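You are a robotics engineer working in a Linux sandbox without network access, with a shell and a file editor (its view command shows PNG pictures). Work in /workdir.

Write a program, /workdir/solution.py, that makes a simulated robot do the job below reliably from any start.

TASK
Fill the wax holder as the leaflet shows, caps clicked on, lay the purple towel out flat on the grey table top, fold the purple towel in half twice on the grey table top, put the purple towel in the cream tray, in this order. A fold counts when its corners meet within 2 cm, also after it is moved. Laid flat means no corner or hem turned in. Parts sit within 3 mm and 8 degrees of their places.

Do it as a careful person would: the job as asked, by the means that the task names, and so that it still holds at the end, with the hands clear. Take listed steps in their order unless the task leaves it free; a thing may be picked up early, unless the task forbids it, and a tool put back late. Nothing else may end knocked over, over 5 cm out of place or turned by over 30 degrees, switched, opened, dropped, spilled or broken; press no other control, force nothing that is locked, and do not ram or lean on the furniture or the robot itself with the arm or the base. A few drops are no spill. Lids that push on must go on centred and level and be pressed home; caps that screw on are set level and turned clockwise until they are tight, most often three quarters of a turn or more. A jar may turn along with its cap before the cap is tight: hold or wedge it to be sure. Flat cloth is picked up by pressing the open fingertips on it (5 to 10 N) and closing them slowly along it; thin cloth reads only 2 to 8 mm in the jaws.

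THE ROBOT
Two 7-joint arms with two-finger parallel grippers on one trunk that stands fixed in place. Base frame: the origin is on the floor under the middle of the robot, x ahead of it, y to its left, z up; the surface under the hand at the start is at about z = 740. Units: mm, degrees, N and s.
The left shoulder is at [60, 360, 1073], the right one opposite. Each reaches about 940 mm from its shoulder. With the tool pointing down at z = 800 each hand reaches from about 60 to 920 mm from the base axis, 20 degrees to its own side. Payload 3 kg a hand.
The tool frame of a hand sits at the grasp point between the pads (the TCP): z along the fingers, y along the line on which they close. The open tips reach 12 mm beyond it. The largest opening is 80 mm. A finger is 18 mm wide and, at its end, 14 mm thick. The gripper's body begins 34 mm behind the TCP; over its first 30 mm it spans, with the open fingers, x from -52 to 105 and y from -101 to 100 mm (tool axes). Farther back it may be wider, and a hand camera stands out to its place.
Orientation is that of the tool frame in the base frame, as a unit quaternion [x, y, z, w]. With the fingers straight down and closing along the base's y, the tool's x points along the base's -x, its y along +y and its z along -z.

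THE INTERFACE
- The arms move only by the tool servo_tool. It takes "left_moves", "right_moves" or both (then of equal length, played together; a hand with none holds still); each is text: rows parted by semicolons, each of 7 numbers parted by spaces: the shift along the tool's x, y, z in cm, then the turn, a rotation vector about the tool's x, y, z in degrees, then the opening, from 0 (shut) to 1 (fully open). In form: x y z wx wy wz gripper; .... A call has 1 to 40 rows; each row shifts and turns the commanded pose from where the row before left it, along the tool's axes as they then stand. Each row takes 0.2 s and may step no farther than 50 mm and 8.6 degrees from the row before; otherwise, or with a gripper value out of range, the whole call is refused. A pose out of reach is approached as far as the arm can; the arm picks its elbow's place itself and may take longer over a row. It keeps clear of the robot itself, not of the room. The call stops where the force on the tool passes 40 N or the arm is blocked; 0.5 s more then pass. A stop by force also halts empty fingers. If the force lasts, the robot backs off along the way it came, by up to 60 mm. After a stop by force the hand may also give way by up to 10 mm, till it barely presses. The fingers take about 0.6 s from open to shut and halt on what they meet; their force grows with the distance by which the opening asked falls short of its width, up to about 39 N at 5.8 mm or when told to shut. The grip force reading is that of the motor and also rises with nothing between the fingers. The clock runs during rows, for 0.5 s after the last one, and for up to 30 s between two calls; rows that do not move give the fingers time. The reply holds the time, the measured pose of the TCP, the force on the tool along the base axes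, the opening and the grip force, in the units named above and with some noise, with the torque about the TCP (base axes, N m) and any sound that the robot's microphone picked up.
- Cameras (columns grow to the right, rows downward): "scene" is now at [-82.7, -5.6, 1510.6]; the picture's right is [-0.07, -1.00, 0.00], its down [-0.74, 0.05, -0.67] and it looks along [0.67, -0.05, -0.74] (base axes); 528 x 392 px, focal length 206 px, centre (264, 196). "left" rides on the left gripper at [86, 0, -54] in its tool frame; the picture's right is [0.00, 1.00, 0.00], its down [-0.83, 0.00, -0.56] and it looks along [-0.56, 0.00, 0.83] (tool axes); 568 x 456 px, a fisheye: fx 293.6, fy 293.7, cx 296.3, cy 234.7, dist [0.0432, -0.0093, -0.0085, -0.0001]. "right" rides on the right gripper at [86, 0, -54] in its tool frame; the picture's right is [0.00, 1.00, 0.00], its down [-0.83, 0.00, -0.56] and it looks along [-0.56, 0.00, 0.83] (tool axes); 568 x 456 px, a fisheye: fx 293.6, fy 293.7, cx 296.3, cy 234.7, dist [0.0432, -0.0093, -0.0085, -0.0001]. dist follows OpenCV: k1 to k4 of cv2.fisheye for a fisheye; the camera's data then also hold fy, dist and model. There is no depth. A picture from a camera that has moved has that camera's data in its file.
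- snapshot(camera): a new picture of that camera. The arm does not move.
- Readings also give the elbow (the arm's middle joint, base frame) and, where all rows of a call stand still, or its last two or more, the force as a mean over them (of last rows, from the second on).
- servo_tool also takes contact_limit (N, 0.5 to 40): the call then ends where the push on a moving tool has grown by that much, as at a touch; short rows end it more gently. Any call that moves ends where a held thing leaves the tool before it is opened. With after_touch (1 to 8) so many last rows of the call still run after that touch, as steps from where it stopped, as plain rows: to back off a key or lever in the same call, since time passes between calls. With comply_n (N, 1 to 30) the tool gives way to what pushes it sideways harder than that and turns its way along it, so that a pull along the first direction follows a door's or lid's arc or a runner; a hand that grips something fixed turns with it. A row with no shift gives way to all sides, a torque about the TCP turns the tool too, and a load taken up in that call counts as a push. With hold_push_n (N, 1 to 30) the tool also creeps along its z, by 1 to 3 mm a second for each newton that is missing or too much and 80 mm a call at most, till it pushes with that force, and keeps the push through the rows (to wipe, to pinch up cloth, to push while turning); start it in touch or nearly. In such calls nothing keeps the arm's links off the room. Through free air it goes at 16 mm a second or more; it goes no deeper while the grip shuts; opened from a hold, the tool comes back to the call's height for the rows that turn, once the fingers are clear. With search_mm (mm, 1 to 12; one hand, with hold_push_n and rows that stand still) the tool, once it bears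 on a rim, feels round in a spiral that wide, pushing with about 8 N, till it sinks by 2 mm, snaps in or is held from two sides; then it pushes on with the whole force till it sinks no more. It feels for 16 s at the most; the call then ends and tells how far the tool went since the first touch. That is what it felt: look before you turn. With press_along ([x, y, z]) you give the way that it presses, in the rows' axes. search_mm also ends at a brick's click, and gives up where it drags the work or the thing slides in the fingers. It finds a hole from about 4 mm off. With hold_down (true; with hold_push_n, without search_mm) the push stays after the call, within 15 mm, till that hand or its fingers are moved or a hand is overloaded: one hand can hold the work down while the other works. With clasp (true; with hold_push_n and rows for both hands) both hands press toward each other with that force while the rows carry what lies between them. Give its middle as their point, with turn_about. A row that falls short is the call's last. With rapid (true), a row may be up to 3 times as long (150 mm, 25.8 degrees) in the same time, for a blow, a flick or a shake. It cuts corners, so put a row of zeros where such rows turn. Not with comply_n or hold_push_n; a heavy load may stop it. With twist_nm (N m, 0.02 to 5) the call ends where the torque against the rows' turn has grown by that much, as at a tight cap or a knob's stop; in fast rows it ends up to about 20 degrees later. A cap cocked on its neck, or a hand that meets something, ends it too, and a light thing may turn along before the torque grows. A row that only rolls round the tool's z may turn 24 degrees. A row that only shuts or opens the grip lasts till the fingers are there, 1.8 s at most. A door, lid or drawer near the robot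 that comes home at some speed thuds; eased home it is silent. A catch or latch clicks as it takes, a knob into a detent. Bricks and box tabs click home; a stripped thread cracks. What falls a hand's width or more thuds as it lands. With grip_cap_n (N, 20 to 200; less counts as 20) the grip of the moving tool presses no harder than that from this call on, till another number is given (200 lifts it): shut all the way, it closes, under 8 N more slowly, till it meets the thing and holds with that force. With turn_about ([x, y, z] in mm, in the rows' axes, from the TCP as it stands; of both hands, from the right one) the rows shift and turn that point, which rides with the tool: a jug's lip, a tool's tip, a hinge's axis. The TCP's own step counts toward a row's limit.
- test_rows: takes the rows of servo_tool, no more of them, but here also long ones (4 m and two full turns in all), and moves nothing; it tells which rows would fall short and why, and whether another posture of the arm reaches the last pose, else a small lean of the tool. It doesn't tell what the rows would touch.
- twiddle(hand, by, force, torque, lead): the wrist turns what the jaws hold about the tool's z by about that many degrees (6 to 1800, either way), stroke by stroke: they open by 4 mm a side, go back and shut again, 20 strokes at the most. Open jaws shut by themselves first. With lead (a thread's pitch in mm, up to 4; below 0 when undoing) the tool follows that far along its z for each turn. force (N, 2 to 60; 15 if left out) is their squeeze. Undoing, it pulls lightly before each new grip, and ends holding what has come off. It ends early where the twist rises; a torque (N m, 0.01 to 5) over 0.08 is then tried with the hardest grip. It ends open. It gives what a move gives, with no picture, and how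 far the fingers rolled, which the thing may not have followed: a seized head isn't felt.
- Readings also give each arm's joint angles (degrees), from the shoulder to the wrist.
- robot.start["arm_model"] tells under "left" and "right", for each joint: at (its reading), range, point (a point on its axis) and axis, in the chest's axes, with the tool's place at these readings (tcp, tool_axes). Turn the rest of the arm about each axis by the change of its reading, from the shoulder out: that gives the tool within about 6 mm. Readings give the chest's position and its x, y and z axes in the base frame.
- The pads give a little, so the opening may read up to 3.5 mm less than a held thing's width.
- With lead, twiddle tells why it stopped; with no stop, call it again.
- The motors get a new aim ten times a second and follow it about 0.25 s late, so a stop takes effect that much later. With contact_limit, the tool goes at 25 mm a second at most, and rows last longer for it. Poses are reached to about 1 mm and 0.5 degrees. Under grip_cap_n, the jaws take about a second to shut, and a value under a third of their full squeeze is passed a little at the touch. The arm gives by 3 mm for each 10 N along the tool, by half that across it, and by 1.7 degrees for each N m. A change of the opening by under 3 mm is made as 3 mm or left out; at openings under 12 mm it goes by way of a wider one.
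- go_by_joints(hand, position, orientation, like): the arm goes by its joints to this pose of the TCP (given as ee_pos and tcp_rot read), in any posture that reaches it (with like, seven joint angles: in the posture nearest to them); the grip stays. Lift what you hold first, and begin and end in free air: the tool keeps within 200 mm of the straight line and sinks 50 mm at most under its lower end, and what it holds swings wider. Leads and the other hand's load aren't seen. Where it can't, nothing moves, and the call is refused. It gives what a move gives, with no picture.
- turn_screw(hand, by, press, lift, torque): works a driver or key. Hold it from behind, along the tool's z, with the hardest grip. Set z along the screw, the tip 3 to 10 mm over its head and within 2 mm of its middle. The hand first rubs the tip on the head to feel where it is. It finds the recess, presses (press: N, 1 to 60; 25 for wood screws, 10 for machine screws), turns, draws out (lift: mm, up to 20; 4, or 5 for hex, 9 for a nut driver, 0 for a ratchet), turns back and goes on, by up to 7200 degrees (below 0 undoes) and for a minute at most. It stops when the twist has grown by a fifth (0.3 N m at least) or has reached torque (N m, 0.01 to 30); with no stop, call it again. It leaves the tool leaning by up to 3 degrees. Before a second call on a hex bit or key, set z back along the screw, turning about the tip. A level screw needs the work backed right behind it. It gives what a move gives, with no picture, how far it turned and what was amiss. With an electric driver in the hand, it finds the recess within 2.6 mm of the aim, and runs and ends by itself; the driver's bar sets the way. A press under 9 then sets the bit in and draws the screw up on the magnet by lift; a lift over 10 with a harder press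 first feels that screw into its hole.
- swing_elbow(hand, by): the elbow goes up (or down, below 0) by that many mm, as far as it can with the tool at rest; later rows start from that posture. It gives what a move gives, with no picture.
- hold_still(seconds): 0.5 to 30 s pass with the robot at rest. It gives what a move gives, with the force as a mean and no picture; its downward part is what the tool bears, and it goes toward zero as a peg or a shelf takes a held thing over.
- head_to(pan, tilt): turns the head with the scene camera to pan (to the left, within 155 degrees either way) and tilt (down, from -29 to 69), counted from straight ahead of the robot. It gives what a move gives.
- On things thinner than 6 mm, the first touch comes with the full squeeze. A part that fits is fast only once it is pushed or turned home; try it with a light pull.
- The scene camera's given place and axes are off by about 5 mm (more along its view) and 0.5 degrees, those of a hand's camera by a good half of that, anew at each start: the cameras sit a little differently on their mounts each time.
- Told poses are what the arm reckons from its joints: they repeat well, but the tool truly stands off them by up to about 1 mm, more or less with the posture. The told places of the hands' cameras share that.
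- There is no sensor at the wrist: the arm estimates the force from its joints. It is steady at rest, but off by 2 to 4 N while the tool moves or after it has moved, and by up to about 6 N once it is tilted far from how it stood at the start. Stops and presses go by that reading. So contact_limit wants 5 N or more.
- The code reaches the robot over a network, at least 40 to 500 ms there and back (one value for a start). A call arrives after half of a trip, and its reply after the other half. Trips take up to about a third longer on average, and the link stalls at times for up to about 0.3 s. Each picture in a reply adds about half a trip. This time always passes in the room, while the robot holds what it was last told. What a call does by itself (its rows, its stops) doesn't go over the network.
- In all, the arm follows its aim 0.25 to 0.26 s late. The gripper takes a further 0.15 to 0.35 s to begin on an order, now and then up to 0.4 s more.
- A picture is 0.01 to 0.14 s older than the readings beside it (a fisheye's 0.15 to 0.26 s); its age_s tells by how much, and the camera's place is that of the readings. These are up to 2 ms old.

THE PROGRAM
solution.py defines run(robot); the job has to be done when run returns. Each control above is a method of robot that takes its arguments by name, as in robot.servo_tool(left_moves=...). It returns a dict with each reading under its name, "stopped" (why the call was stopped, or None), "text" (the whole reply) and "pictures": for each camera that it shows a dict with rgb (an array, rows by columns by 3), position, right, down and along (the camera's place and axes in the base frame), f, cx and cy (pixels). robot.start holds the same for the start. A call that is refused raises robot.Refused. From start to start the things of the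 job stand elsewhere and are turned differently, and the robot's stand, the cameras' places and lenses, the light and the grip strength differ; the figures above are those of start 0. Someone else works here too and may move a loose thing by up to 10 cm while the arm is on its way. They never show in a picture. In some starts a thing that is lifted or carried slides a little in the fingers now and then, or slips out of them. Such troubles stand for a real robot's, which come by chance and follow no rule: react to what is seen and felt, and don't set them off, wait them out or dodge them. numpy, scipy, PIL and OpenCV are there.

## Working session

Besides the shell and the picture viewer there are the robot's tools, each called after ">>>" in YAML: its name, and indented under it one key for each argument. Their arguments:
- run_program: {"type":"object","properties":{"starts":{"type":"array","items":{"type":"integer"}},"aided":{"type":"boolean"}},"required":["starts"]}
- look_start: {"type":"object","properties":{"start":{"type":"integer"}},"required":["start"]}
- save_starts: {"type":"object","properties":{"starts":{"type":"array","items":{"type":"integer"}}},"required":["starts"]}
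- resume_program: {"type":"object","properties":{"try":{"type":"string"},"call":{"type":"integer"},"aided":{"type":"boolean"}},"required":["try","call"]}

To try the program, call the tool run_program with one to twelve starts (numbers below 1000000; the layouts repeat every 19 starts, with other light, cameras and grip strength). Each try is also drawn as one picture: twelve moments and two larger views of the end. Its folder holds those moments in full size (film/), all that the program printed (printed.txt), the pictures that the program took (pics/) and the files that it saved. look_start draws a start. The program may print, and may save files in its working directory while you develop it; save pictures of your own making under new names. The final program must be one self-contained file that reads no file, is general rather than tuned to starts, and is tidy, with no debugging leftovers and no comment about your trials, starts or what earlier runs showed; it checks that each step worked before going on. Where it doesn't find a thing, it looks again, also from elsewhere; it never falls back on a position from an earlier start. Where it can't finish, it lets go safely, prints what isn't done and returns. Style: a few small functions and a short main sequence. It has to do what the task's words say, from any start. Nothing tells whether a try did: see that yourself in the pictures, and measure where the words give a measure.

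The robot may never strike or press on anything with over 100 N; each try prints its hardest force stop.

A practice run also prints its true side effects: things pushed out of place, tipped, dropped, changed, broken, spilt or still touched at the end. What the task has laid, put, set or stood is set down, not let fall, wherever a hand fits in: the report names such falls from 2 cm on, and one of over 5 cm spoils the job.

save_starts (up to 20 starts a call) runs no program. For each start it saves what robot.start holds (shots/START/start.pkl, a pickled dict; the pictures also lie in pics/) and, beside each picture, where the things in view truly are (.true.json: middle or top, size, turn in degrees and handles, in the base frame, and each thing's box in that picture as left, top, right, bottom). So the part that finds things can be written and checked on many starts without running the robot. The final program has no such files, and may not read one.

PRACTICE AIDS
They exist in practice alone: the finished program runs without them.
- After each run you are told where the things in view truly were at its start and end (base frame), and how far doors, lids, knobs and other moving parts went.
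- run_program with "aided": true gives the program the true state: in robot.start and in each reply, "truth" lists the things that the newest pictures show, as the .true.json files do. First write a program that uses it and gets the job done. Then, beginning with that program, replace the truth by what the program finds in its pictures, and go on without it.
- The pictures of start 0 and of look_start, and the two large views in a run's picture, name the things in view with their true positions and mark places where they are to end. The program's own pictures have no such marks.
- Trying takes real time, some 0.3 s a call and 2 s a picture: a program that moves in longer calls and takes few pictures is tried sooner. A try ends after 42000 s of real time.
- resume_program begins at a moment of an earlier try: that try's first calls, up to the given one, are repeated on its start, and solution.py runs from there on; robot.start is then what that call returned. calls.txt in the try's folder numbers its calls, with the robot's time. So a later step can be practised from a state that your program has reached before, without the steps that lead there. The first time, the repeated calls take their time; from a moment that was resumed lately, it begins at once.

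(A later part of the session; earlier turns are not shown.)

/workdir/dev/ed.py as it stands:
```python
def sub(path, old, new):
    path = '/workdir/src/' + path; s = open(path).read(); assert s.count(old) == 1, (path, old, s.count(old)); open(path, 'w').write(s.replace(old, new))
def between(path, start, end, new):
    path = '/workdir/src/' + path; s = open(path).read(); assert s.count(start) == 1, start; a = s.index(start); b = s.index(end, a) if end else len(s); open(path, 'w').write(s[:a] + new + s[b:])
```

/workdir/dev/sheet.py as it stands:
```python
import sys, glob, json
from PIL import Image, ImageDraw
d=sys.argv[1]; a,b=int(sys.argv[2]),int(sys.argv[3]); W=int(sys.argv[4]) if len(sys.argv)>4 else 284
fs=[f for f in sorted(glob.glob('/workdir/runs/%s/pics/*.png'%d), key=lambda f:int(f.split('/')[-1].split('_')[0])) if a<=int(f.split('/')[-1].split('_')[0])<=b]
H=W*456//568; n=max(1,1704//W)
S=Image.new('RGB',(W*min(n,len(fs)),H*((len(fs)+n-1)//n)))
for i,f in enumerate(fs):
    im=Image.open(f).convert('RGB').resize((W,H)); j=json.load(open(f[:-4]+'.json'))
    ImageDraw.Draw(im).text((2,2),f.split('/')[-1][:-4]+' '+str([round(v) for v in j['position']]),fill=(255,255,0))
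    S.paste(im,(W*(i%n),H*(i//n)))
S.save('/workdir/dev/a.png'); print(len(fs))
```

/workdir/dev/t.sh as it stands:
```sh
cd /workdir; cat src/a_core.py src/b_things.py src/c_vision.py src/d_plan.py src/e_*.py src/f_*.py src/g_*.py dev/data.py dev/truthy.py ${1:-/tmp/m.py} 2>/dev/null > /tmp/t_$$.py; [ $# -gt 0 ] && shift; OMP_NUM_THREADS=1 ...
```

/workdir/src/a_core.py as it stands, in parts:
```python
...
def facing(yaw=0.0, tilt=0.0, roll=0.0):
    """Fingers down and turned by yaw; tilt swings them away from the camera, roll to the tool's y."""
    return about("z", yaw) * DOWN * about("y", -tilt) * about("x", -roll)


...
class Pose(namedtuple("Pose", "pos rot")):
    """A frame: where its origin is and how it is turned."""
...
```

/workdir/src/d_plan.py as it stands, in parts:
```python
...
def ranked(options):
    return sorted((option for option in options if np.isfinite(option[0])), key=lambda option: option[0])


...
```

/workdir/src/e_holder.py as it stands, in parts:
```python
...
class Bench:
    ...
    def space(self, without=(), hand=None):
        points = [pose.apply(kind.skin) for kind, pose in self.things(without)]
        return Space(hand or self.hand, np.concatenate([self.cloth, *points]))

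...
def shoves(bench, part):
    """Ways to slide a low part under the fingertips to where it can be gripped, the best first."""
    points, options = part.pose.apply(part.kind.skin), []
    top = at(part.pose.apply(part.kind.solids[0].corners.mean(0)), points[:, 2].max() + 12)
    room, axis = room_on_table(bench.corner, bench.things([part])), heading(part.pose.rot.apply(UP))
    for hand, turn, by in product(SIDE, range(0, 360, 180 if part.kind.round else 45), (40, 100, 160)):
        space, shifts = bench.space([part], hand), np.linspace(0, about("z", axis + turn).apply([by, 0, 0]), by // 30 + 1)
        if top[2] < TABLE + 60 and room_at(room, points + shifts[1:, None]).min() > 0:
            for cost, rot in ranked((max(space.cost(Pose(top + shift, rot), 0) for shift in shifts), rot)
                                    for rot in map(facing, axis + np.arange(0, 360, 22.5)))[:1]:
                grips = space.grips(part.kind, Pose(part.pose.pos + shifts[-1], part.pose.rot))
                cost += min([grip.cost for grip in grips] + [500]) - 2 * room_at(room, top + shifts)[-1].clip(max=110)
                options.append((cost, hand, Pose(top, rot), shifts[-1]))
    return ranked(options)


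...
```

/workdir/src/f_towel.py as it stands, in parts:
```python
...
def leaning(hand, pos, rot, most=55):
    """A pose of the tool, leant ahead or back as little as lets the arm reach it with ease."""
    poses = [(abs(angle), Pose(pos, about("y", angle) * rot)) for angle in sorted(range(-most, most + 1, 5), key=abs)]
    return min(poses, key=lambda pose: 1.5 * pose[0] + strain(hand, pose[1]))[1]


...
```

View /workdir/dev/a.png

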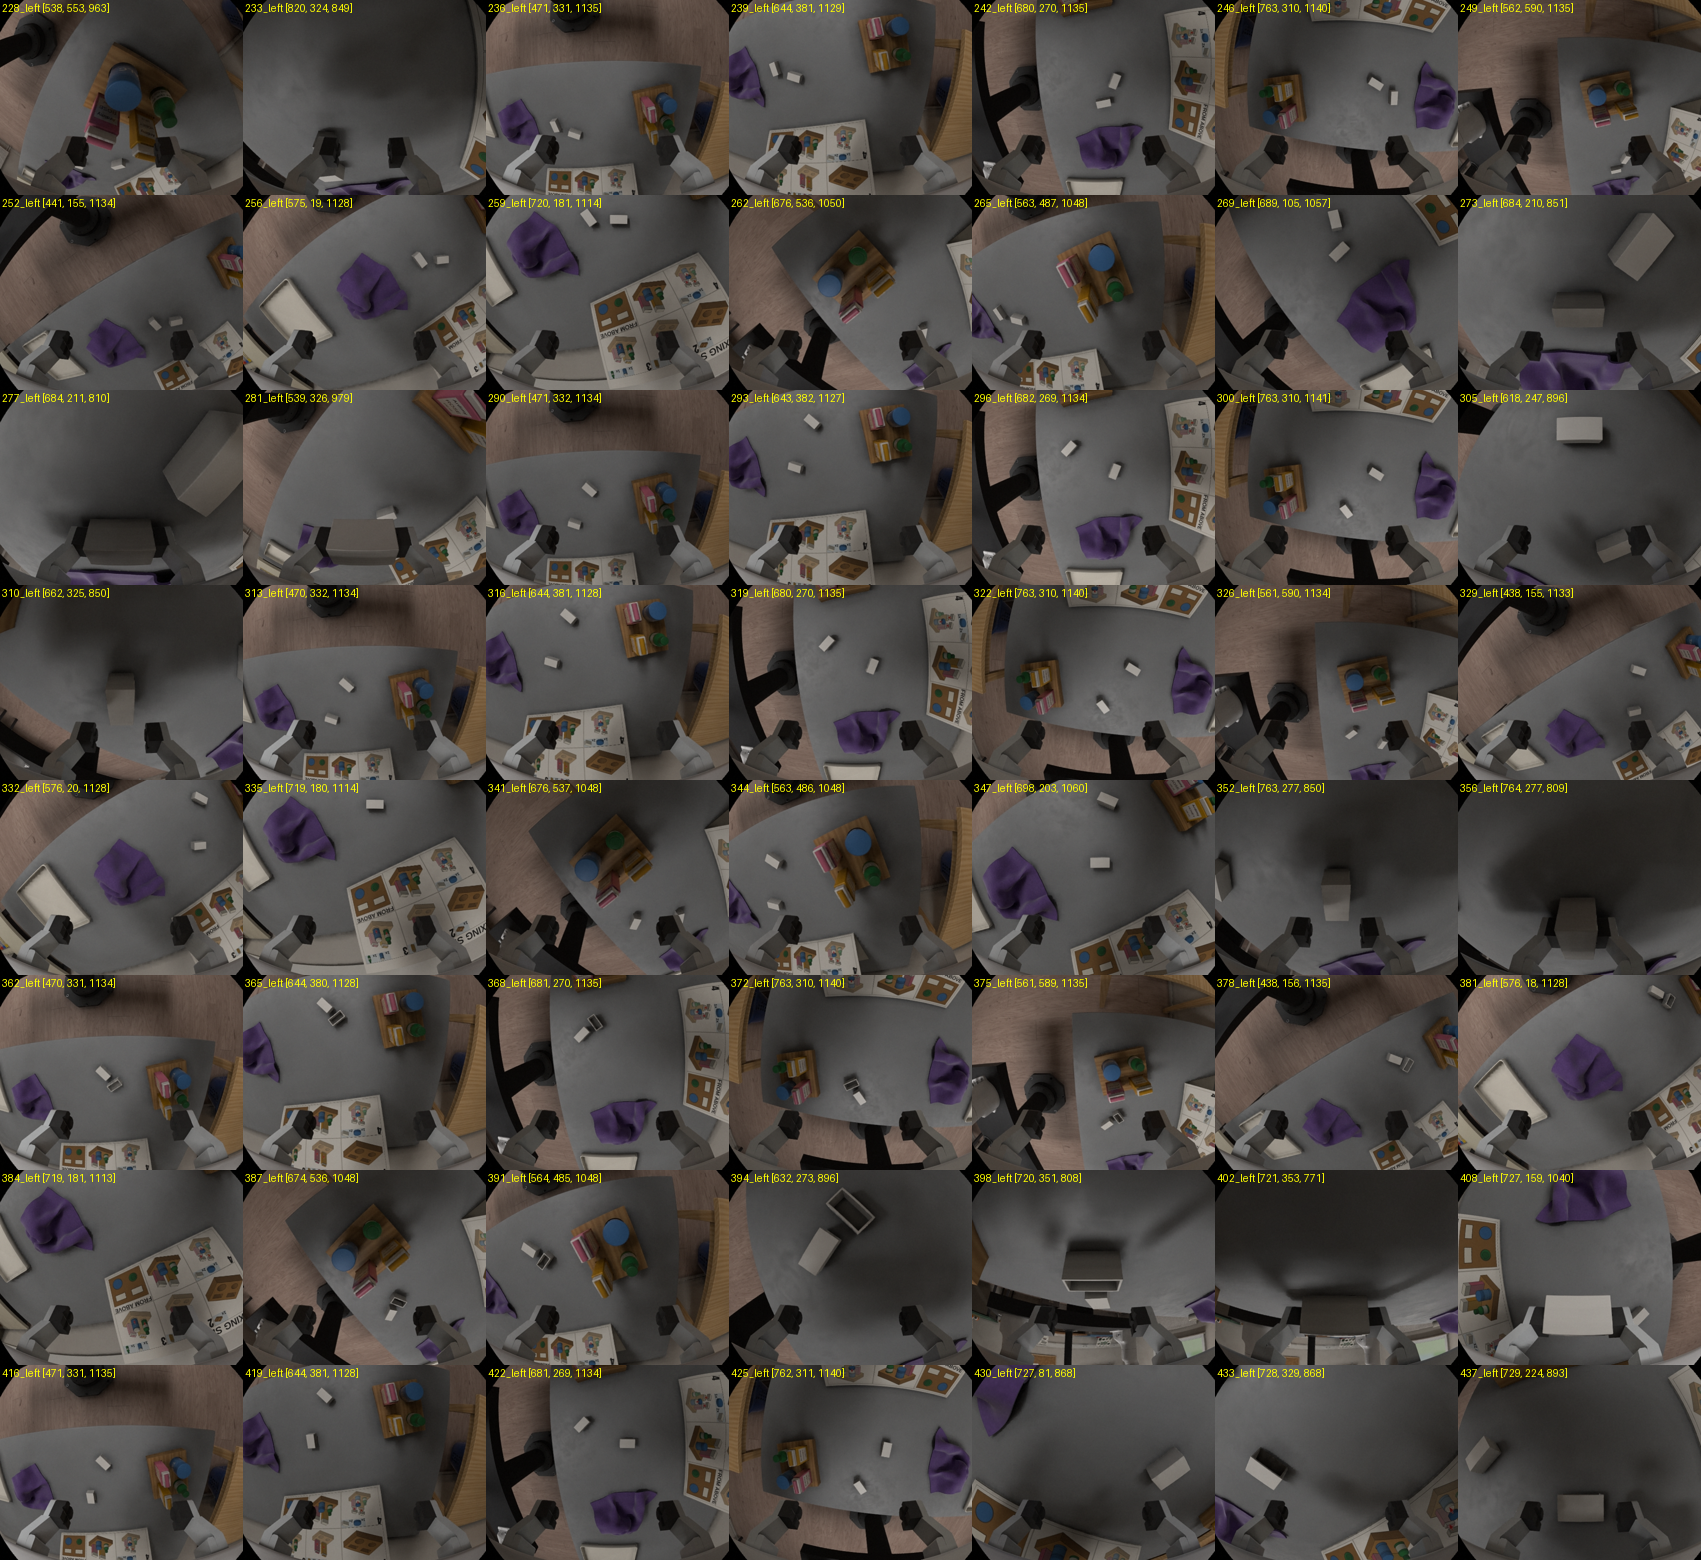

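```bash
cd /workdir && python3 dev/sheet.py 101_start311 437 500 340; cat src/c_vision.py
```

```text
14


# ---------------------------------------------------------------- seeing

# Middle of the hue, its tolerance and the least saturation.
HUES = {"yellow": (42, 13, 0.62), "wood": (30, 14, 0.33), "pink": (344, 20, 0.25),
        "green": (132, 35, 0.25), "blue": (210, 20, 0.25), "purple": (268, 26, 0.18)}
LIT_FROM_ABOVE = ("white", "dark")
CELL = 4.0
GRID = np.stack(np.meshgrid(np.arange(140, 1200, CELL), np.arange(-700, 800, CELL), indexing="ij"), -1)
LEVELS = (8, 22, 40, 62, 88)
ON_TABLE = np.array([30, 30, 0, 0, 0, 30])
MOUNT_SLACK = np.array([3, 3, 6, 0.3, 0.3, 0.3])


def sample(image, pixels):
    flat = pixels.reshape(-1, pixels.shape[-2], 2).astype(np.float32)
    values = cv2.remap(image, flat, None, cv2.INTER_LINEAR, borderMode=cv2.BORDER_REPLICATE)
    return values.reshape(pixels.shape[:-1] + image.shape[2:])


def light_of(rgb):
    """The colour cast of a picture and the brightness of what is grey in it."""
    pixels, cast = rgb[::3, ::3][rgb[::3, ::3].max(2) > 45], 1
    hues = pixels / pixels.mean(1, keepdims=True)
    for tolerance in (0.24, 0.18, 0.14):
        spread = np.ptp(hues / cast, axis=1)
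        grey = spread < max(tolerance, np.percentile(spread, 20))
        cast = np.median(hues[grey], axis=0)
    return cast, np.median(pixels[grey])


class View:
    """A picture from a hand's camera; mount is the correction of the camera's told place."""

    def __init__(self, picture, tool, opening, mount):
        self.lens, self.tool, self.mount, self.maps = picture, tool, mount, {}
        axes = np.array([picture["right"], picture["down"], picture["along"]], float)
        self.told = Pose(np.array(picture["position"], float), Rotation.from_matrix(axes.T))
        self.hand = [block(low - [1, 1, 0], high + 1) for low, high in [BODY[0], *fingers(opening + 2)]]
        rgb = picture["rgb"].astype(np.float32)
        soft = cv2.GaussianBlur(rgb, (0, 0), 0.9)
        cast, self.level = light_of(soft)
        self.rgb, self.soft = rgb / cast, soft / cast

    def camera(self, change=np.zeros(6)):
        return self.told * nudge(self.mount + change)

    def project(self, points, change=np.zeros(6)):
        local = self.camera(change).inv().apply(points)
        radius = np.hypot(local[..., 0], local[..., 1]) + 1e-9
        angle = np.arctan2(radius, local[..., 2]).clip(max=1.3)
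        scale = angle * np.polyval([*self.lens["dist"][::-1], 1], angle ** 2) / radius
        focal, centre = [self.lens["f"], self.lens["fy"]], [self.lens["cx"], self.lens["cy"]]
        return local[..., :2] * scale[..., None] * focal + centre

    def sees(self, points, things=()):
        """Whether each point is in the picture and hidden neither by the hand nor by the things."""
        pixels, eye = self.project(points), self.camera().pos
        seen = ((pixels > 5) & (pixels < np.array(self.rgb.shape[1::-1]) - 6)).all(1)
        seen &= np.linalg.norm(pixels - [self.lens["cx"], self.lens["cy"]], axis=1) < 1.03 * self.lens["f"]
        for solids, pose in [(self.hand, self.tool)] + [(kind.solids, pose) for kind, pose in things]:
            into = pose.inv()
            for solid in solids:
                seen[seen] = ~solid.blocks(into.apply(eye), into.apply(points[seen]))
        return seen

    def likeness(self, colour):
        """How much each pixel has of a colour: about 0 on the table and 1 on a thing of that colour."""
        if colour not in self.maps:
            low, high = self.soft.min(2), self.soft.max(2)
            if colour in ("dark", "shaded"):
                value = -np.log(high + 8) / 0.45
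            elif colour == "rim":
                value = cv2.morphologyEx(np.log(high + 8), cv2.MORPH_TOPHAT, np.ones((7, 7))) / 0.2 - 0.2
            elif colour == "grey":
                value = (high - low < 0.1 * high + 2) & (abs(np.log((high + 1) / self.level) + 0.1) < 0.5)
            elif colour == "white":
                around = cv2.medianBlur(high.clip(0, 255).astype(np.uint8), 131)
                value = (np.log((low + 8) / (np.minimum(around, self.level) + 8)) / 0.45).clip(0)
            else:
                middle, tolerance, least = HUES[colour]
                hue = cv2.cvtColor(self.soft, cv2.COLOR_RGB2HSV)[..., 0]
                value = (2.5 * (1 - abs(wrap(hue - middle)) / tolerance)).clip(0, 1)
                value *= (((high - low) / (high + 4) - least) / 0.2 + 0.5).clip(0, 1)
            self.maps[colour] = value.astype(np.float32)
        return self.maps[colour]

    def level_plane(self, grid, height):
        """Where a grid's points at a height above the table are in the picture, and which are seen."""
        key = (*grid[0, 0], height)
        if key not in self.maps:
            points = np.dstack([grid, np.full(grid.shape[:2], TABLE + height)])
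            seen = self.sees(points[1::3, 1::3].reshape(-1, 3)).reshape(points[1::3, 1::3].shape[:2])
            seen = cv2.resize(seen.astype(np.uint8), grid.shape[1::-1], interpolation=cv2.INTER_NEAREST)
            self.maps[key] = self.project(points), seen
        return self.maps[key]


def evidence(views, colour, height):
    """The mean likeness that the views give to the grid's points at a height."""
    total, count = 0, 0
    for view in views:
        pixels, seen = view.level_plane(GRID, height)
        total, count = total + seen * sample(view.likeness(colour), pixels).clip(max=1.4), count + seen
    return (total / np.maximum(count, 1.5)).astype(np.float32)


def outline_in(view, solid, pose, things):
    """The marks on a solid's outline that a view shows, and the outward direction at each in the picture."""
    eye = pose.inv().apply(view.camera().pos)
    shown = solid.normals @ eye > solid.offsets
    if solid.colour in LIT_FROM_ABOVE:
        shown &= pose.rot.apply(solid.normals)[:, 2] > 0.3
    if solid.colour == "rim":
        shown &= solid.normals[:, 2] < -0.9
    first, second = shown[solid.faces].T
    chosen = np.flatnonzero(first != second)
    chosen = chosen[view.sees(pose.apply(solid.marks[chosen]), things)]
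    marks, faces = solid.marks[chosen], solid.faces[chosen]
    one, other = solid.normals[faces[:, 0]], solid.normals[faces[:, 1]]
    run = np.cross(one, other) * np.where(first[chosen], 1, -1)[:, None]
    along = view.project(pose.apply(marks + run)) - view.project(pose.apply(marks))
    return marks, along[:, ::-1] * [-1, 1] / np.linalg.norm(along, axis=1)[:, None]


def find_edges(view, colour, pixels, outward, reach):
    """Look along the outward directions for where a colour ends: how far off, and how plainly."""
    steps = np.arange(-reach - 2.5, reach + 2.6, 0.5)
    line = pixels[:, None] + steps[:, None] * outward[:, None]
    likeness = sample(view.likeness(colour), line)
    drop = (likeness[:, 1:-9] - likeness[:, 9:-1] + likeness[:, 3:-7] - likeness[:, 7:-3]) / 1.7
    drop = abs(drop) if colour == "shaded" else likeness[:, 5:-5] / 2 if colour == "rim" else drop
    best = (drop * (1 - 0.4 * (steps[5:-5] / reach) ** 2)).argmax(1)
    index = np.arange(len(best))
    window = sample(view.rgb, line)[index[:, None], best[:, None] + np.arange(11)]
    inside, outside = window[:, :2].mean(1, keepdims=True), window[:, -2:].mean(1, keepdims=True)
    share = ((window - outside) * (inside - outside)).sum(2) / (((inside - outside) ** 2).sum(2) + 1e-6)
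    off = steps[best + 5] + (share.sum(1) / 2 - 2.75).clip(-2, 2) * (colour != "rim")
    return off, (drop[index, best] / 0.4 - 0.25).clip(0, 1)


def matches(views, kind, pose, things, reach):
    """For each view and solid: its marks, their outward directions, the edges found and their weights."""
    found = []
    for view, solid in product(views, [solid for solid in kind.solids if solid.colour]):
        marks, outward = outline_in(view, solid, pose, [(kind, pose), *things])
        if len(marks):
            pixels = view.project(pose.apply(marks))
            off, weight = find_edges(view, solid.colour, pixels, outward, reach)
            found.append((view, marks, outward, pixels + off[:, None] * outward, weight))
    return found


def misses(found, pose, change=np.zeros(6)):
    return np.concatenate([((view.project(pose.apply(marks), change) - edges) * outward).sum(1)
                           for view, marks, outward, edges, _ in found])


Fit = namedtuple("Fit", "pose score seen")


def fit(views, kind, pose, things=(), slack=ON_TABLE, frame=None, reaches=(12, 8, 4, 2), calibrate=False):
    """Draw a thing's pose to the edges in the views, within the slack along and about a frame's axes.

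    The score is the share of its visible outline that meets an edge; seen counts the marks on that outline.
    """
    frame = frame or Pose(pose.apply(kind.middle), about("z", 0))
    slack = np.r_[slack, MOUNT_SLACK * calibrate]
    free, state, local = np.flatnonzero(slack), np.zeros(12), frame.inv() * pose

    def moved(by):
        return frame * nudge(by[:6]) * local

    for reach in reaches:
        found = matches(views, kind, moved(state), things, reach)
        if not found:
            return Fit(pose, 0.0, 0)
        plain = np.concatenate([match[-1] for match in found])
        miss = misses(found, moved(state), state[6:])
        slopes = np.array([misses(found, moved(state + step), (state + step)[6:]) - miss
                           for step in 0.1 * np.eye(12)[free]]).T / 0.1
        step, firmness = np.zeros(len(free)), 1 / slack[free] ** 2
        for spread in reach * np.array([1, 0.5, 0.25, 0.25]):
            weight = plain / (1 + ((miss + slopes @ step) / spread) ** 2) / max(spread, 1.5) ** 2
            step = -np.linalg.solve(slopes.T * weight @ slopes + np.diag(firmness),
                                    slopes.T * weight @ miss + firmness * state[free])
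        state[free] += step
    if calibrate:
        views[0].mount += state[6:]
    return Fit(moved(state), np.mean(plain * np.exp(-((miss + slopes @ step) / 1.6) ** 2)), len(plain))


def largest_patch(mask, grid):
    """The outline of the largest patch in a mask, as points of the mask's grid."""
    opened = cv2.morphologyEx(mask.astype(np.uint8), cv2.MORPH_OPEN, np.ones((3, 3)))
    outlines = cv2.findContours(opened, cv2.RETR_EXTERNAL, cv2.CHAIN_APPROX_NONE)[0]
    cells = max(outlines, key=cv2.contourArea, default=np.zeros((1, 1, 2), int))[:, 0]
    return grid[cells[:, 1], cells[:, 0]]


def table_corner(views):
    """The x of the table's near edge and the y of its left edge."""
    def first_step(grey):
        steps = [grey[i:i + 20].mean() / 2 + grey[i:i + 4].mean() - grey[i - 4:i].mean() for i in range(4, 130)]
        return 4 + int(np.argmax(steps))

    grey = evidence(views, "grey", 0)
    row = first_step(grey[:, abs(GRID[0, :, 1] - 200) < 250].mean(1))
    return GRID[row, -1 - first_step(grey[row + 10:row + 80, ::-1].mean(0))] + [-CELL / 2, CELL / 2]


def guesses(views, kind, rest, room, count):
    """The likeliest poses of a thing that rests in a given way, where there is room for it."""
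    body = kind.solids[0]
    top = rest.apply(body.corners)[:, 2].max() - TABLE
    heights = [h for h in LEVELS if h < top]
    if body.colour in ("white", "rim"):
        heights = heights[-1:] if top < 50 else heights[:1]
    half = int(np.linalg.norm(rest.apply(kind.skin)[:, :2], axis=1).max() / CELL) + 4
    patch = np.stack(np.mgrid[-half:half + 1, -half:half + 1], -1) * CELL
    layers, upright = [evidence(views, body.colour, h) for h in heights], rest.tilt() < 1
    if not (upright or kind.hollow):  # its label may lie on top
        layers = [np.maximum(layer, 2 * evidence(views, "white", h).clip(max=1) - 1) for layer, h in zip(layers, heights)]
    yaws = np.arange(-90, 90, 4 if half > 25 else 15)
    if kind is LEAFLET or kind.round and upright:
        yaws = np.arange(-20, 21, 2) if kind is LEAFLET else [0]
    scores = np.zeros((len(yaws), *GRID.shape[:2]), np.float32)
    for (i, yaw), (height, layer) in product(enumerate(yaws), zip(heights, layers)):
        points = np.dstack([patch, np.full(patch.shape[:2], TABLE + height)])
        shape = (body.depth((standing(0, 0, yaw, 0) * rest).inv().apply(points)) > 0).astype(np.uint8)
        inner, outer = shape - cv2.erode(shape, np.ones((7, 7))), cv2.dilate(shape, np.ones((7, 7))) - shape
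        if kind is LEAFLET:
            inner[half:], outer[half:] = 0, 0
        if body.colour == "rim":
            inner = cv2.morphologyEx(shape, cv2.MORPH_GRADIENT, np.ones((3, 3)))
            outer += shape - inner
        scores[i] += cv2.filter2D(layer, -1, inner / inner.sum() - outer / outer.sum()) / len(heights)
    best = scores.max(0) * (room > 0.45 * np.ptp(rest.apply(body.corners)[:, :2], axis=0).min())
    peaks = np.argwhere((best == ndimage.maximum_filter(best, 9)) & (best > max(0.08, best.max() / 3)))
    turns = (0, 180) if body.colour == "wood" or not upright else (0,) if len(yaws) != 12 else (0, 30, -30, 90)
    for (i, j), turn in product(sorted(peaks, key=lambda peak: -best[tuple(peak)])[:count], turns):
        yield standing(*GRID[i, j], yaws[scores[:, i, j].argmax()] + turn, 0) * rest


def room_on_table(corner, things):
    """For each cell of the grid, how far it is from the table's edges and from the things."""
    area = (abs(GRID - corner - TABLE_SIZE * [0.5, -0.5]) < TABLE_SIZE / 2 + 10).all(2).astype(np.uint8)
    for kind, pose in things:
        cells = (pose.apply(kind.skin)[:, 1::-1] - GRID[0, 0, ::-1]) / CELL
        cv2.fillConvexPoly(area, cv2.convexHull(np.round(cells).astype(np.int32)), 0)
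    return ndimage.distance_transform_edt(area).astype(np.float32) * CELL


def room_at(room, points):
    return sample(room, (points[..., 1::-1] - GRID[0, 0, ::-1]) / CELL)


def search(views, kind, corner, things=(), count=3, last_seen=None):
    """The best fit of a thing that lies anywhere on the table, clear of the other things."""
    room = room_on_table(corner, things)
    poses = [pose for rest in kind.rests for pose in guesses(views, kind, rest, room, count)] + [last_seen] * bool(last_seen)
    fits = [fit(views, kind, pose, things, reaches=(12, 8, 4)) for pose in poses]
    fits = [found for found in fits if found.seen >= 20 and room_at(room, found.pose.apply([kind.middle])) > 5]
    fits = sorted(fits, key=lambda found: -found.score)[:4]
    fits = [fit(views, kind, found.pose, things, reaches=(6, 3, 2)) for found in fits]
    return max(fits, key=lambda found: found.score, default=Fit(None, 0.0, 0))
```

View /workdir/dev/a.png

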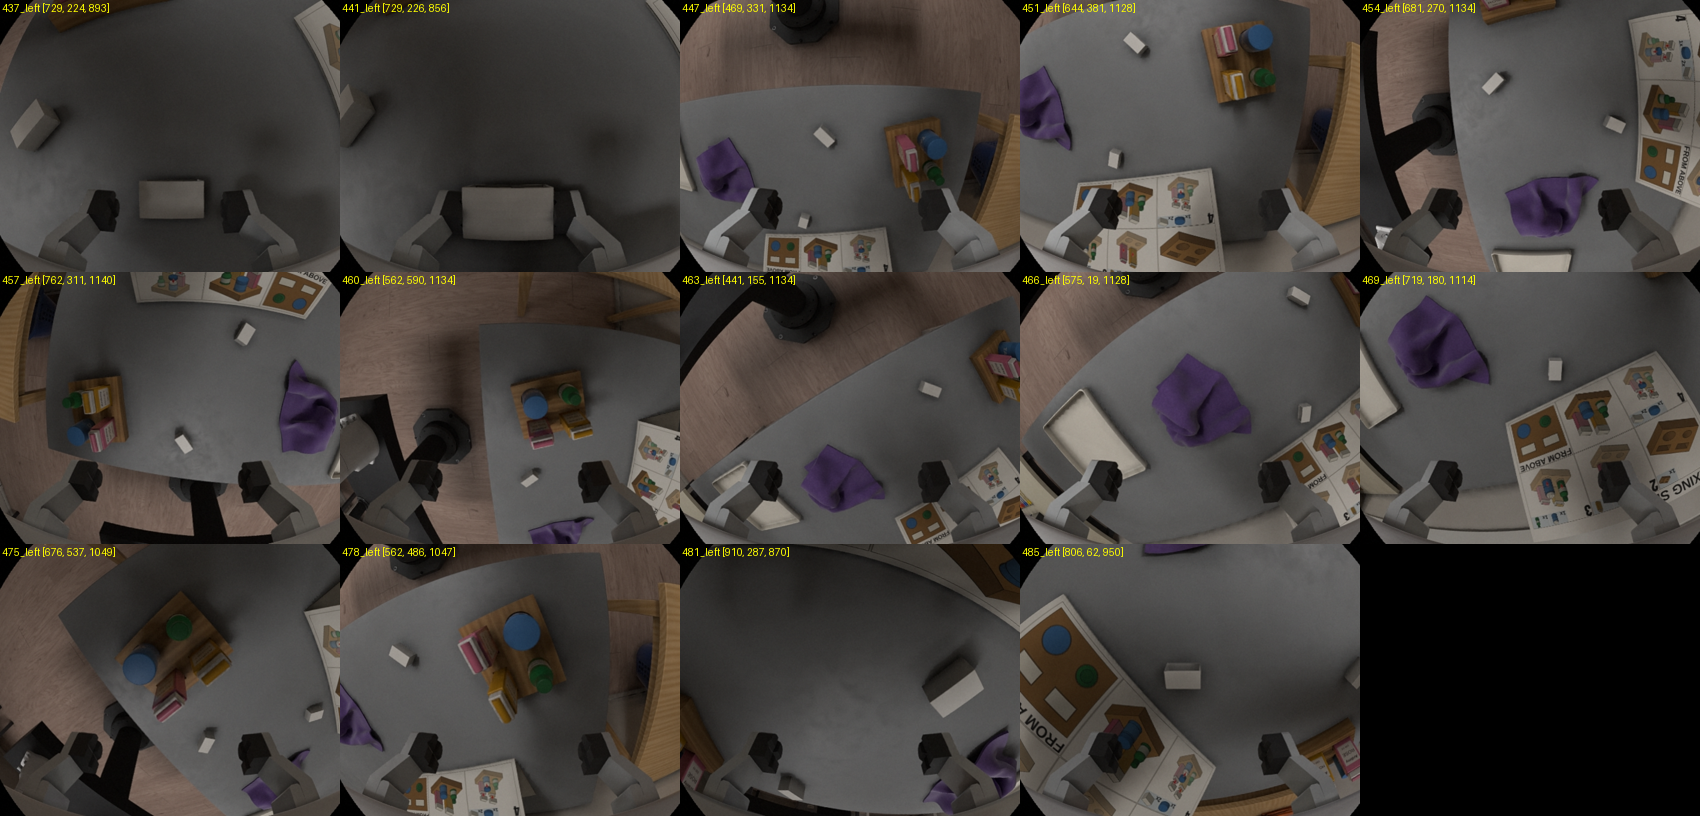

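```bash
cd /workdir && ls -t dev | head -80 | tr '\n' ' '; grep -l "shoves" dev/*.py; cat dev/data.py | head -60
```

```text
a.png sheet.py x18.py last.py x21.py pk.py lg.sh x20.py fl.py x19.py x17.py x16.py x15.py x14.py x12.py x13.py x5.py cyc.py dry.py ed.py x11.py att.py zoom.py x10.py p3.py run1.py x9.py x8.py tr.py sq.py ov.sh tw.py x7.py tips.py data.py own.py x6.py fallen.py x4.py drop.py t.sh b.sh x3.py x2.py show.py x1.py main2.py main1.py p2.py v3.py p1.py hook.py v2.py v1.py truthy.py e18.py e17.py m5.py e16.py m4.py m3.py e15.py m2.py geo.py e14.py cl.py e13.py e12.py e11.py layouts.py e10.py e9.py base.py e8.py e7.py e5.py e6.py e4.py e3.py e2.py dev/p3.py
dev/x10.py
import glob, pickle, json, sys
from PIL import Image
def load_run(folder):
    return [pickle.load(open(f, 'rb')) for f in sorted(glob.glob(folder + '/d[0-9][0-9][0-9].pkl'))]
def sheet(ims, out='dev/a.png', cols=3):
    H = max(i.shape[0] for i in ims); W = max(i.shape[1] for i in ims); rows = -(-len(ims) // cols)
    S = np.zeros((H * rows, W * cols, 3), np.uint8)
    for k, im in enumerate(ims):
        if im.ndim == 2: im = np.dstack([im] * 3)
        S[k // cols * H:k // cols * H + im.shape[0], k % cols * W:k % cols * W + im.shape[1]] = im
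    Image.fromarray(S).save(out)
def layout(s):
    T = []
    for f in glob.glob('shots/%d/pics/*.true.json' % s) + glob.glob('shots/%d/*.true.json' % s):
        j = json.load(open(f)); T += j if isinstance(j, list) else j.get('things', j.get('truth', []))
    out = {}
    for t in T:
        if 'centre' in t and 'size' in t: out[t['name'], tuple(np.round(np.array(t['centre']) / 10))] = t
    return list(out.values())
def state_of(folder):
    st = pickle.load(open(folder + '/state.pkl', 'rb')); b = Bench(None)
    P = lambda p: Pose(p[0], Rotation.from_quat(p[1]))
    b.corner = np.array([st[0], 600.]) if np.ndim(st[0]) == 0 else st[0]; b.holder, b.leaflet, b.tray = map(P, st[1:4])
    for p in b.parts: p.placed = p.snapped = True
    return b
def ri(a): return str(np.round(np.asarray(a, float)).astype(int).tolist()).replace(' ', '')
def outline_of(folder, k, height=4):
    D = [pickle.load(open(folder + '/d%03d.pkl' % i, 'rb')) for i in (k - 1, k)]
    V = [views_of([d], d[6])[0] for d in D]; t = [t for d in D for t in d[2] if 'towel' in t['name']][-1]
    return towel_outline(V, np.array(t['centre'][:2], float), height), np.array(t['own_corners']), V
```

```bash
cd /workdir && cat dev/p3.py dev/x10.py dev/run1.py dev/x5.py dev/fl.py; cat runs/101_start311/pics/310_left.json
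```

```text
import time
def bench_of(s):
    T = layout(s); b = Bench(None)
    by = lambda n: [t for t in T if t['name'] == n]
    b.holder = tpose(by('wooden holder')[0])
    lf = by('waxing leaflet'); b.leaflet = tpose(lf[0]) if lf else None
    caps = by('cartridge cap')
    for p in b.parts:
        l = by(NAMES[p.kind]) if p.kind is not CAP else caps
        p.pose = tpose(l.pop(0)) if l else None
    A = {t['name']: t for f in glob.glob('shots/%d/pics/*.true.json' % s) for t in json.load(open(f))['things']}
    top = A['grey table top']['top']; b.corner = np.array([top[0] - 365, top[1] + 690.])
    return b
def reachable(b, part):
    least, seater = best_hand(b, part); spots = free_spots(b, part, seater)
    for hand in SIDE:
        for grip in ranked(b.space([part], hand).grips(part.kind, part.pose)):
            if placings(b, part, grip.tool.inv() * part.pose, grip.width, grip.unfit, spots, 0): return True
    return False
rng = np.random.default_rng(int(sys.argv[1])); t0 = time.time(); res = []
while time.time() - t0 < float(sys.argv[2]):
    s = rng.integers(19); b = bench_of(s); k = rng.integers(7); part = b.parts[k]
    if part.pose is None: continue
    for p in b.parts[:k]: p.placed = True
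    u = rng.choice([0, 0, rng.uniform()]); c = (part.pose.pos * (1 - u) + b.holder.pos * u)[:2] + rng.normal(0, 55, 2)
    part.pose = standing(*c, rng.uniform(0, 360), 0) * part.kind.rests[1]
    room = room_on_table(b.corner, b.things([part]))
    if room_at(room, part.pose.apply(part.kind.skin)).min() <= 0: continue
    n = 0; r = 'ok'
    while not reachable(b, part):
        o = shoves(b, part)
        if not o or n == 3:
            near = [p for p in b.parts if p is not part and not p.placed and p.pose is not None and np.linalg.norm(p.pose.pos - part.pose.apply(part.kind.middle)) < 160]
            if near and r == 'ok':
                for p in near: p.pose = None
                r = 'cleared'; n = 0; continue
            r = 'stuck'; break
        part.pose = Pose(part.pose.pos + o[0][3], part.pose.rot); n += 1
    res.append((r, n))
    if r != 'ok': print(s, part.kind.name, ri(c), ri(heading(part.pose.rot.apply(UP))), r, n, ri(part.pose.pos))
from collections import Counter; print(Counter(res))
trace('find_open_end', lambda a, r: ps(a[1].pose), True); trace('shove', loud=True); trace('shoves', lambda a, r: [(ri(o[0]), o[1], ps(o[2]), ri(o[3])) for o in r[:1]], True)
_pu = pick_up; DONE = []
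def pick_up(bench, part):
    if part.kind is TALC_CAP and not DONE: DONE.append(1); find_open_end(bench, part)
    print(' pick', part.kind.name, ps(part.pose), 'call', SPY[0].n); _pu(bench, part)
def run(robot):
    bench = resumed(robot); bench.hand = 'left'
    for p in bench.parts: p.placed, p.snapped = False, not p.kind.hollow
    try: survey(bench); fill_holder(bench); print('filled')
    except (Failed, Surprise) as e: print(repr(e))
    leave(bench)
def trace(name, show=lambda a, r: '', loud=False):
    f = globals()[name]
    def g(*a, **k):
        t0 = time.time()
        try: r = f(*a, **k)
        except Exception as e: LOG('%s RAISED %r' % (name, e)); raise
        LOG('%s %.1fs %s' % (name, time.time() - t0, show(a, r)))
        if loud: print(' ', name, show(a, r))
        return r
    globals()[name] = g
SPY = []
def LOG(s): SPY[0].log.write('   # ' + s + '\n'); SPY[0].log.flush()
def ps(p): return 'None' if p is None else '%s y%.0f t%.0f' % (r1(p.pos), heading(p.rot.apply([1, 0, 0])), p.tilt())
_fit = fit
def fit(views, kind, pose, *a, **k):
    r = _fit(views, kind, pose, *a, **k)
    if (len(views) == 1 and k.get('frame') is None) or k.get('calibrate'): LOG('fit %s -> %s d%s sc %.2f n%d' % (kind.name, ps(r.pose), r1(r.pose.pos - pose.pos), r.score, r.seen))
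    return r
trace('search', lambda a, r: '%s %s sc %.2f' % (a[1].name, ps(r.pose), r.score))
trace('choose_grip', lambda a, r: '%s c%.0f %s side %d' % (a[1].kind.name, r.cost, ps(r.tool), r.unfit))
trace('pick_up'); trace('put_down'); trace('lower_in'); trace('on_its_seat', lambda a, r: r); trace('best_hand', lambda a, r: r); trace('press_cap_home'); trace('press', lambda a, r: r)
_ns = note_sliding
def note_sliding(bench, view):
    h = bench.hold; _ns(bench, view)
    if bench.hold is not h: d = bench.hold.pose.pos - h.pose.pos; print('SLID', h.part.kind.name, r1(d), r1((bench.hold.pose.rot * h.pose.rot.inv()).as_rotvec(degrees=True))); LOG('SLID')
_look = Rig.look
def look(self, hand):
    v = _look(self, hand); SPY[0].k = getattr(SPY[0], 'k', 0) + 1
    pickle.dump((hand, v.lens, SPY[0].truth, v.tool.pos, v.tool.rot.as_quat(), self.width(hand), self.mount[hand].copy()), open('d%03d.pkl' % SPY[0].k, 'wb')); LOG('look d%03d' % SPY[0].k)
    return v
Rig.look = look

trace('slide_of', lambda a, r: r1(r))
trace('calibrated', lambda a, r: r1(a[0][0].mount))
def dump(bench, name='state.pkl'):
    tp = lambda p: None if p is None else (p.pos, p.rot.as_quat())
    pickle.dump((bench.corner, tp(bench.holder), tp(bench.leaflet), tp(bench.tray), bench.rig.mount, SPY[0].n, SPY[0].k, bench.cloth), open(name, 'wb'))
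def stage(name):
    f = globals()[name]
    def g(bench, *a):
        r = f(bench, *a); s = '== %s ok call %d t%.0f' % (name, SPY[0].n, bench.rig.now['time']); print(s); LOG(s); dump(bench); return r
    globals()[name] = g
for n in ('fill_holder', 'lay_flat', 'spin'): stage(n)
_run = run
def run(robot):
    SPY.append(Spy(robot)); _run(SPY[0])
    t, op = own()
    if t is not None: print('END own', ri(t), 'gaps', ri([np.linalg.norm((t[i] - t[j])[:2]) for i in range(4) for j in range(i)]))
FL = {}
_so = swing_over
def swing_over(bench, starts, far, how, shares):
    rig = bench.rig
    if shares[0][0] < 0.2: FL['start'] = {h: rig.pos(h) for h in SIDE}; FL['w'] = [rig.width(h) for h in SIDE]
    else: FL['seen'] = far.copy(); FL['mid'] = own()[0]
    _so(bench, starts, far, how, shares)
    FL['end'] = {h: rig.pos(h) for h in SIDE}
_fold = fold
def fold(bench, outline, how):
    FL.clear(); FL['pre'] = own()[0]
    try: return _fold(bench, outline, how)
    finally:
        t = own()[0]
        if t is not None and FL.get('mid') is not None:
            pre, mid = FL['pre'], FL['mid']; s = 'F%d w%s' % (how.layers, FL['w'])
            if how.layers == 1:
                far = sorted(np.argsort(-pre[:, 0])[:2], key=lambda i: -pre[i, 1]); near = sorted(np.argsort(pre[:, 0])[:2], key=lambda i: -pre[i, 1])
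                FL1[:] = near
                side = unit((mid[far[0]] - mid[far[1]])[:2]); M = np.array([[side[1], -side[0]], side]).T
                for k, h in enumerate(SIDE):
                    f = mid[far[k], :2]
                    s += ' | %s L%.0f seen%s end%s moved%s err%s' % (h[0], ((f - FL['start'][h][:2]) @ M)[0], ri((FL['seen'][k] - f) @ M), ri((FL['end'][h][:2] - f) @ M), ri((t[far[k], :2] - f) @ M), ri((t[near[k]] - t[far[k]])[:2] @ M))
            else:
                far = np.argsort(-pre[:, 0])[:2]; near = np.argsort(pre[:, 0])[:2]
                ob, ib = sorted(far, key=lambda i: pre[i, 2]); ot, it = sorted(near, key=lambda i: pre[i, 2]); ORDER[:] = [ob, ib, it, ot]
                side = unit(FL['seen'][0] - FL['seen'][1]); M = np.array([[side[1], -side[0]], side]).T; f = mid[ob, :2]
                s += ' pre far%s near%s | L%.0f seen%s mid%s end%s moved%s | %s' % (ri((pre[ib] - pre[ob])[:2] @ M), ri((pre[it] - pre[ot])[:2] @ M), ((f - FL['start']['left'][:2]) @ M)[0], ri((FL['seen'][0] - f) @ M), ri((mid[ib, :2] - f) @ M), ri((FL['end']['left'][:2] - f) @ M), ri((t[ob, :2] - f) @ M), stack(M))
            print(s); LOG(s)
FL1, ORDER = [], []
def stack(M):
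    t = own()[0]; o = ORDER or list(np.argsort(t[:, 2]))
    return 'ib,it,ot %s max %.0f' % (ri((t[o[1:]] - t[o[0]])[:, :2] @ M), max(np.linalg.norm((t[i] - t[j])[:2]) for i in range(4) for j in range(i)))
_pit = put_in_tray
def put_in_tray(bench, outline):
    try: return _pit(bench, outline)
    finally:
        if own()[0] is not None:
            s = 'TRAY ' + stack(TRAYM(bench)); print(s); LOG(s)
def TRAYM(bench):
    x = bench.tray.rot.apply([1, 0, 0])[:2] * (1 if bench.tray.pos[0] > 520 else -1); return np.array([[-x[1], x[0]], -x]).T

_sc = gather
def gather(bench, outline):
    r = _sc(bench, outline); bench.rig.look('right'); c = corners_in(outline); a = ahead_of(c)
    s = 'SCOOP %s w %.1f z %.1f %s' % (r, bench.rig.width('right'), bench.rig.pos('right')[2], '' if own()[0] is None else stack(np.array([a, [-a[1], a[0]]]).T)); print(s); LOG(s)
    return r
_if = is_folded
def is_folded(outline, how):
    r = _if(outline, how); s = ' is_folded %s %s %.3f' % (r, ri(sides_of(corners_in(outline))), area_of(outline)); r or print(s); LOG(s); return r

def TRAYM(bench): return tray_frame(bench).rot.as_matrix()[:2, :2]
def gather(bench, outline):
    r = _sc(bench, outline); s = 'SCOOP %s w %.1f' % (r, bench.rig.width('right')); r or print(s); LOG(s); return r
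put_in_tray = _pit
_ss = see_stack
def see_stack(bench):
    import sys; o = _ss(bench); t = own()[0]; f = tray_frame(bench); p = f.inv().apply(np.insert(o, 2, 740, axis=1))[:, :2]
    if t is not None: s = ' %s %s z%s %s%s' % (sys._getframe(1).f_code.co_name[:6], stack(TRAYM(bench)), ri(t[ORDER or slice(None), 2] - t[:, 2].min())[3:-1], ri(p.min(0)), ri(p.max(0))); print(s); LOG(s)
    return o
{"position": [662.0, 324.7, 849.5], "right": [0.7111, -0.703, 0.0008], "down": [-0.58, -0.5862, 0.5657], "along": [-0.3973, -0.4028, -0.8246], "f": 293.6, "cx": 296.3, "cy": 234.7, "fy": 293.7, "dist": [0.0432, -0.0093, -0.0085, -0.0001], "model": "fisheye", "age_s": 0.216}
```

```bash
cd /workdir && nproc && sed -i 's/rng.normal(0, 55, 2)/rng.normal(0, 85, 2)/' dev/p3.py && (sh dev/t.sh dev/p3.py 1 200 > /tmp/p3a.txt &) ; sleep 2; PYTHONPATH=dev python3 - <<'EOF'
from ed import *
sub('e_holder.py', """            for cost, rot in ranked((max(space.cost(Pose(top + shift, rot), 0) for shift in shifts), rot)
                                    for rot in map(facing, axis + np.arange(0, 360, 22.5)))[:1]:
""", """            rots = [leaning(hand, top, facing(yaw), 45).rot for yaw in axis + np.arange(0, 360, 22.5)]
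            for cost, rot in ranked((max(space.cost(Pose(top + shift, rot), 0) for shift in shifts), rot) for rot in rots)[:1]:
""")
EOF
sh dev/t.sh dev/p3.py 1 200 > /tmp/p3b.txt; sleep 10; cat /tmp/p3a.txt; echo; cat /tmp/p3b.txt
```

```text
2
8 oil bottle [676,552] 62 stuck 3 [615,434,756]
8 cartridge cap [729,240] 75 stuck 0 [725,227,752]
1 cartridge cap [852,244] -60 stuck 0 [846,256,752]
8 cartridge cap [955,290] -66 stuck 0 [950,302,752]
11 oil bottle [570,484] -14 stuck 0 [538,492,756]
9 talc shaker [804,409] 19 stuck 3 [808,410,762]
7 oil bottle [911,227] -117 stuck 0 [926,256,756]
8 oil bottle [650,472] 64 stuck 3 [654,478,756]
3 cartridge cap [891,113] -72 stuck 0 [887,126,752]
3 cartridge cap [846,153] 89 stuck 0 [846,140,751]
10 talc cap [953,88] -165 stuck 0 [961,90,762]
8 cartridge cap [874,221] -114 stuck 0 [879,233,751]
2 yellow cartridge [509,77] 49 cleared 0 [476,39,751]
18 oil bottle [740,259] 147 cleared 1 [869,176,756]
7 cartridge cap [857,115] -106 stuck 0 [861,127,752]
3 talc shaker [772,160] -68 stuck 3 [759,193,762]
1 cartridge cap [919,373] -24 stuck 0 [907,378,752]
4 talc shaker [961,12] 19 stuck 0 [928,0,762]
12 cartridge cap [969,340] -7 stuck 0 [956,342,752]
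4 cartridge cap [843,124] -43 stuck 0 [834,133,752]
5 talc shaker [418,203] -34 stuck 3 [355,245,762]
10 oil bottle [635,292] -166 stuck 3 [667,300,756]
18 yellow cartridge [856,355] 80 cleared 1 [748,397,751]
7 oil bottle [992,226] -136 stuck 0 [1015,249,756]
14 pink cartridge [864,187] 20 stuck 0 [817,170,751]
6 oil bottle [518,380] 143 stuck 3 [607,312,756]
8 oil bottle [854,538] 88 stuck 0 [853,505,756]
9 pink cartridge [788,387] -9 cleared 1 [640,411,751]
8 cartridge cap [982,154] -57 stuck 0 [975,165,752]
9 pink cartridge [878,342] -175 cleared 0 [928,346,751]
14 oil bottle [797,261] -60 stuck 3 [781,290,756]
5 talc cap [924,229] -123 stuck 0 [928,236,762]
4 talc shaker [690,324] 158 stuck 3 [778,288,762]
13 yellow cartridge [967,404] -63 stuck 0 [944,449,751]
8 oil bottle [737,564] 39 stuck 3 [587,444,756]
4 talc shaker [933,-46] 32 stuck 0 [903,-65,762]
2 oil bottle [421,349] -113 cleared 2 [538,618,756]
17 pink cartridge [875,340] -99 stuck 0 [884,389,751]
1 pink cartridge [855,239] 41 stuck 0 [817,206,751]
4 cartridge cap [835,61] -113 stuck 0 [840,73,752]
1 yellow cartridge [826,382] 4 cleared 1 [604,525,751]
14 pink cartridge [853,167] -48 stuck 0 [819,204,751]
18 oil bottle [901,302] -172 cleared 0 [933,306,756]
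7 oil bottle [874,339] 117 stuck 0 [889,310,756]
8 cartridge cap [871,364] 26 stuck 0 [859,358,752]
8 oil bottle [761,452] -16 stuck 3 [575,506,756]
1 yellow cartridge [892,340] 4 stuck 0 [841,336,751]
9 talc shaker [920,376] -71 stuck 0 [909,410,762]
14 cartridge cap [866,276] -111 stuck 0 [871,288,752]
11 cartridge cap [925,293] -138 stuck 0 [935,301,751]
9 talc shaker [525,446] -22 stuck 3 [492,459,762]
3 pink cartridge [633,497] 147 cleared 0 [675,470,751]
Counter({('ok', 0): 217, ('ok', 1): 67, ('stuck', 0): 31, ('stuck', 3): 12, ('ok', 2): 7, ('cleared', 0): 4, ('cleared', 1): 4, ('cleared', 2): 1, ('ok', 3): 1})

8 oil bottle [676,552] 62 stuck 3 [615,434,756]
8 cartridge cap [729,240] 75 stuck 0 [725,227,752]
8 cartridge cap [955,290] -66 stuck 0 [950,302,752]
11 oil bottle [570,484] -14 stuck 0 [538,492,756]
9 talc shaker [804,409] 19 stuck 3 [808,410,762]
7 oil bottle [911,227] -117 stuck 3 [926,256,756]
8 oil bottle [650,472] 64 stuck 3 [654,478,756]
10 talc cap [953,88] -165 stuck 0 [961,90,762]
2 yellow cartridge [509,77] 49 cleared 0 [476,39,751]
18 oil bottle [740,259] 147 cleared 1 [869,176,756]
3 talc shaker [772,160] -68 stuck 3 [759,193,762]
4 talc shaker [961,12] 19 stuck 0 [928,0,762]
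12 cartridge cap [969,340] -7 stuck 0 [956,342,752]
5 talc shaker [418,203] -34 stuck 3 [355,245,762]
10 oil bottle [635,292] -166 stuck 3 [667,300,756]
7 oil bottle [992,226] -136 stuck 0 [1015,249,756]
6 oil bottle [518,380] 143 stuck 3 [607,312,756]
8 oil bottle [854,538] 88 stuck 3 [850,385,756]
9 pink cartridge [788,387] -9 cleared 1 [640,411,751]
8 cartridge cap [982,154] -57 stuck 0 [975,165,752]
14 oil bottle [797,261] -60 stuck 3 [781,290,756]
5 talc cap [924,229] -123 stuck 0 [928,236,762]
4 talc shaker [690,324] 158 stuck 3 [778,288,762]
Counter({('ok', 0): 129, ('ok', 1): 45, ('stuck', 3): 11, ('stuck', 0): 9, ('ok', 2): 4, ('cleared', 1): 2, ('cleared', 0): 1, ('ok', 3): 1})
```

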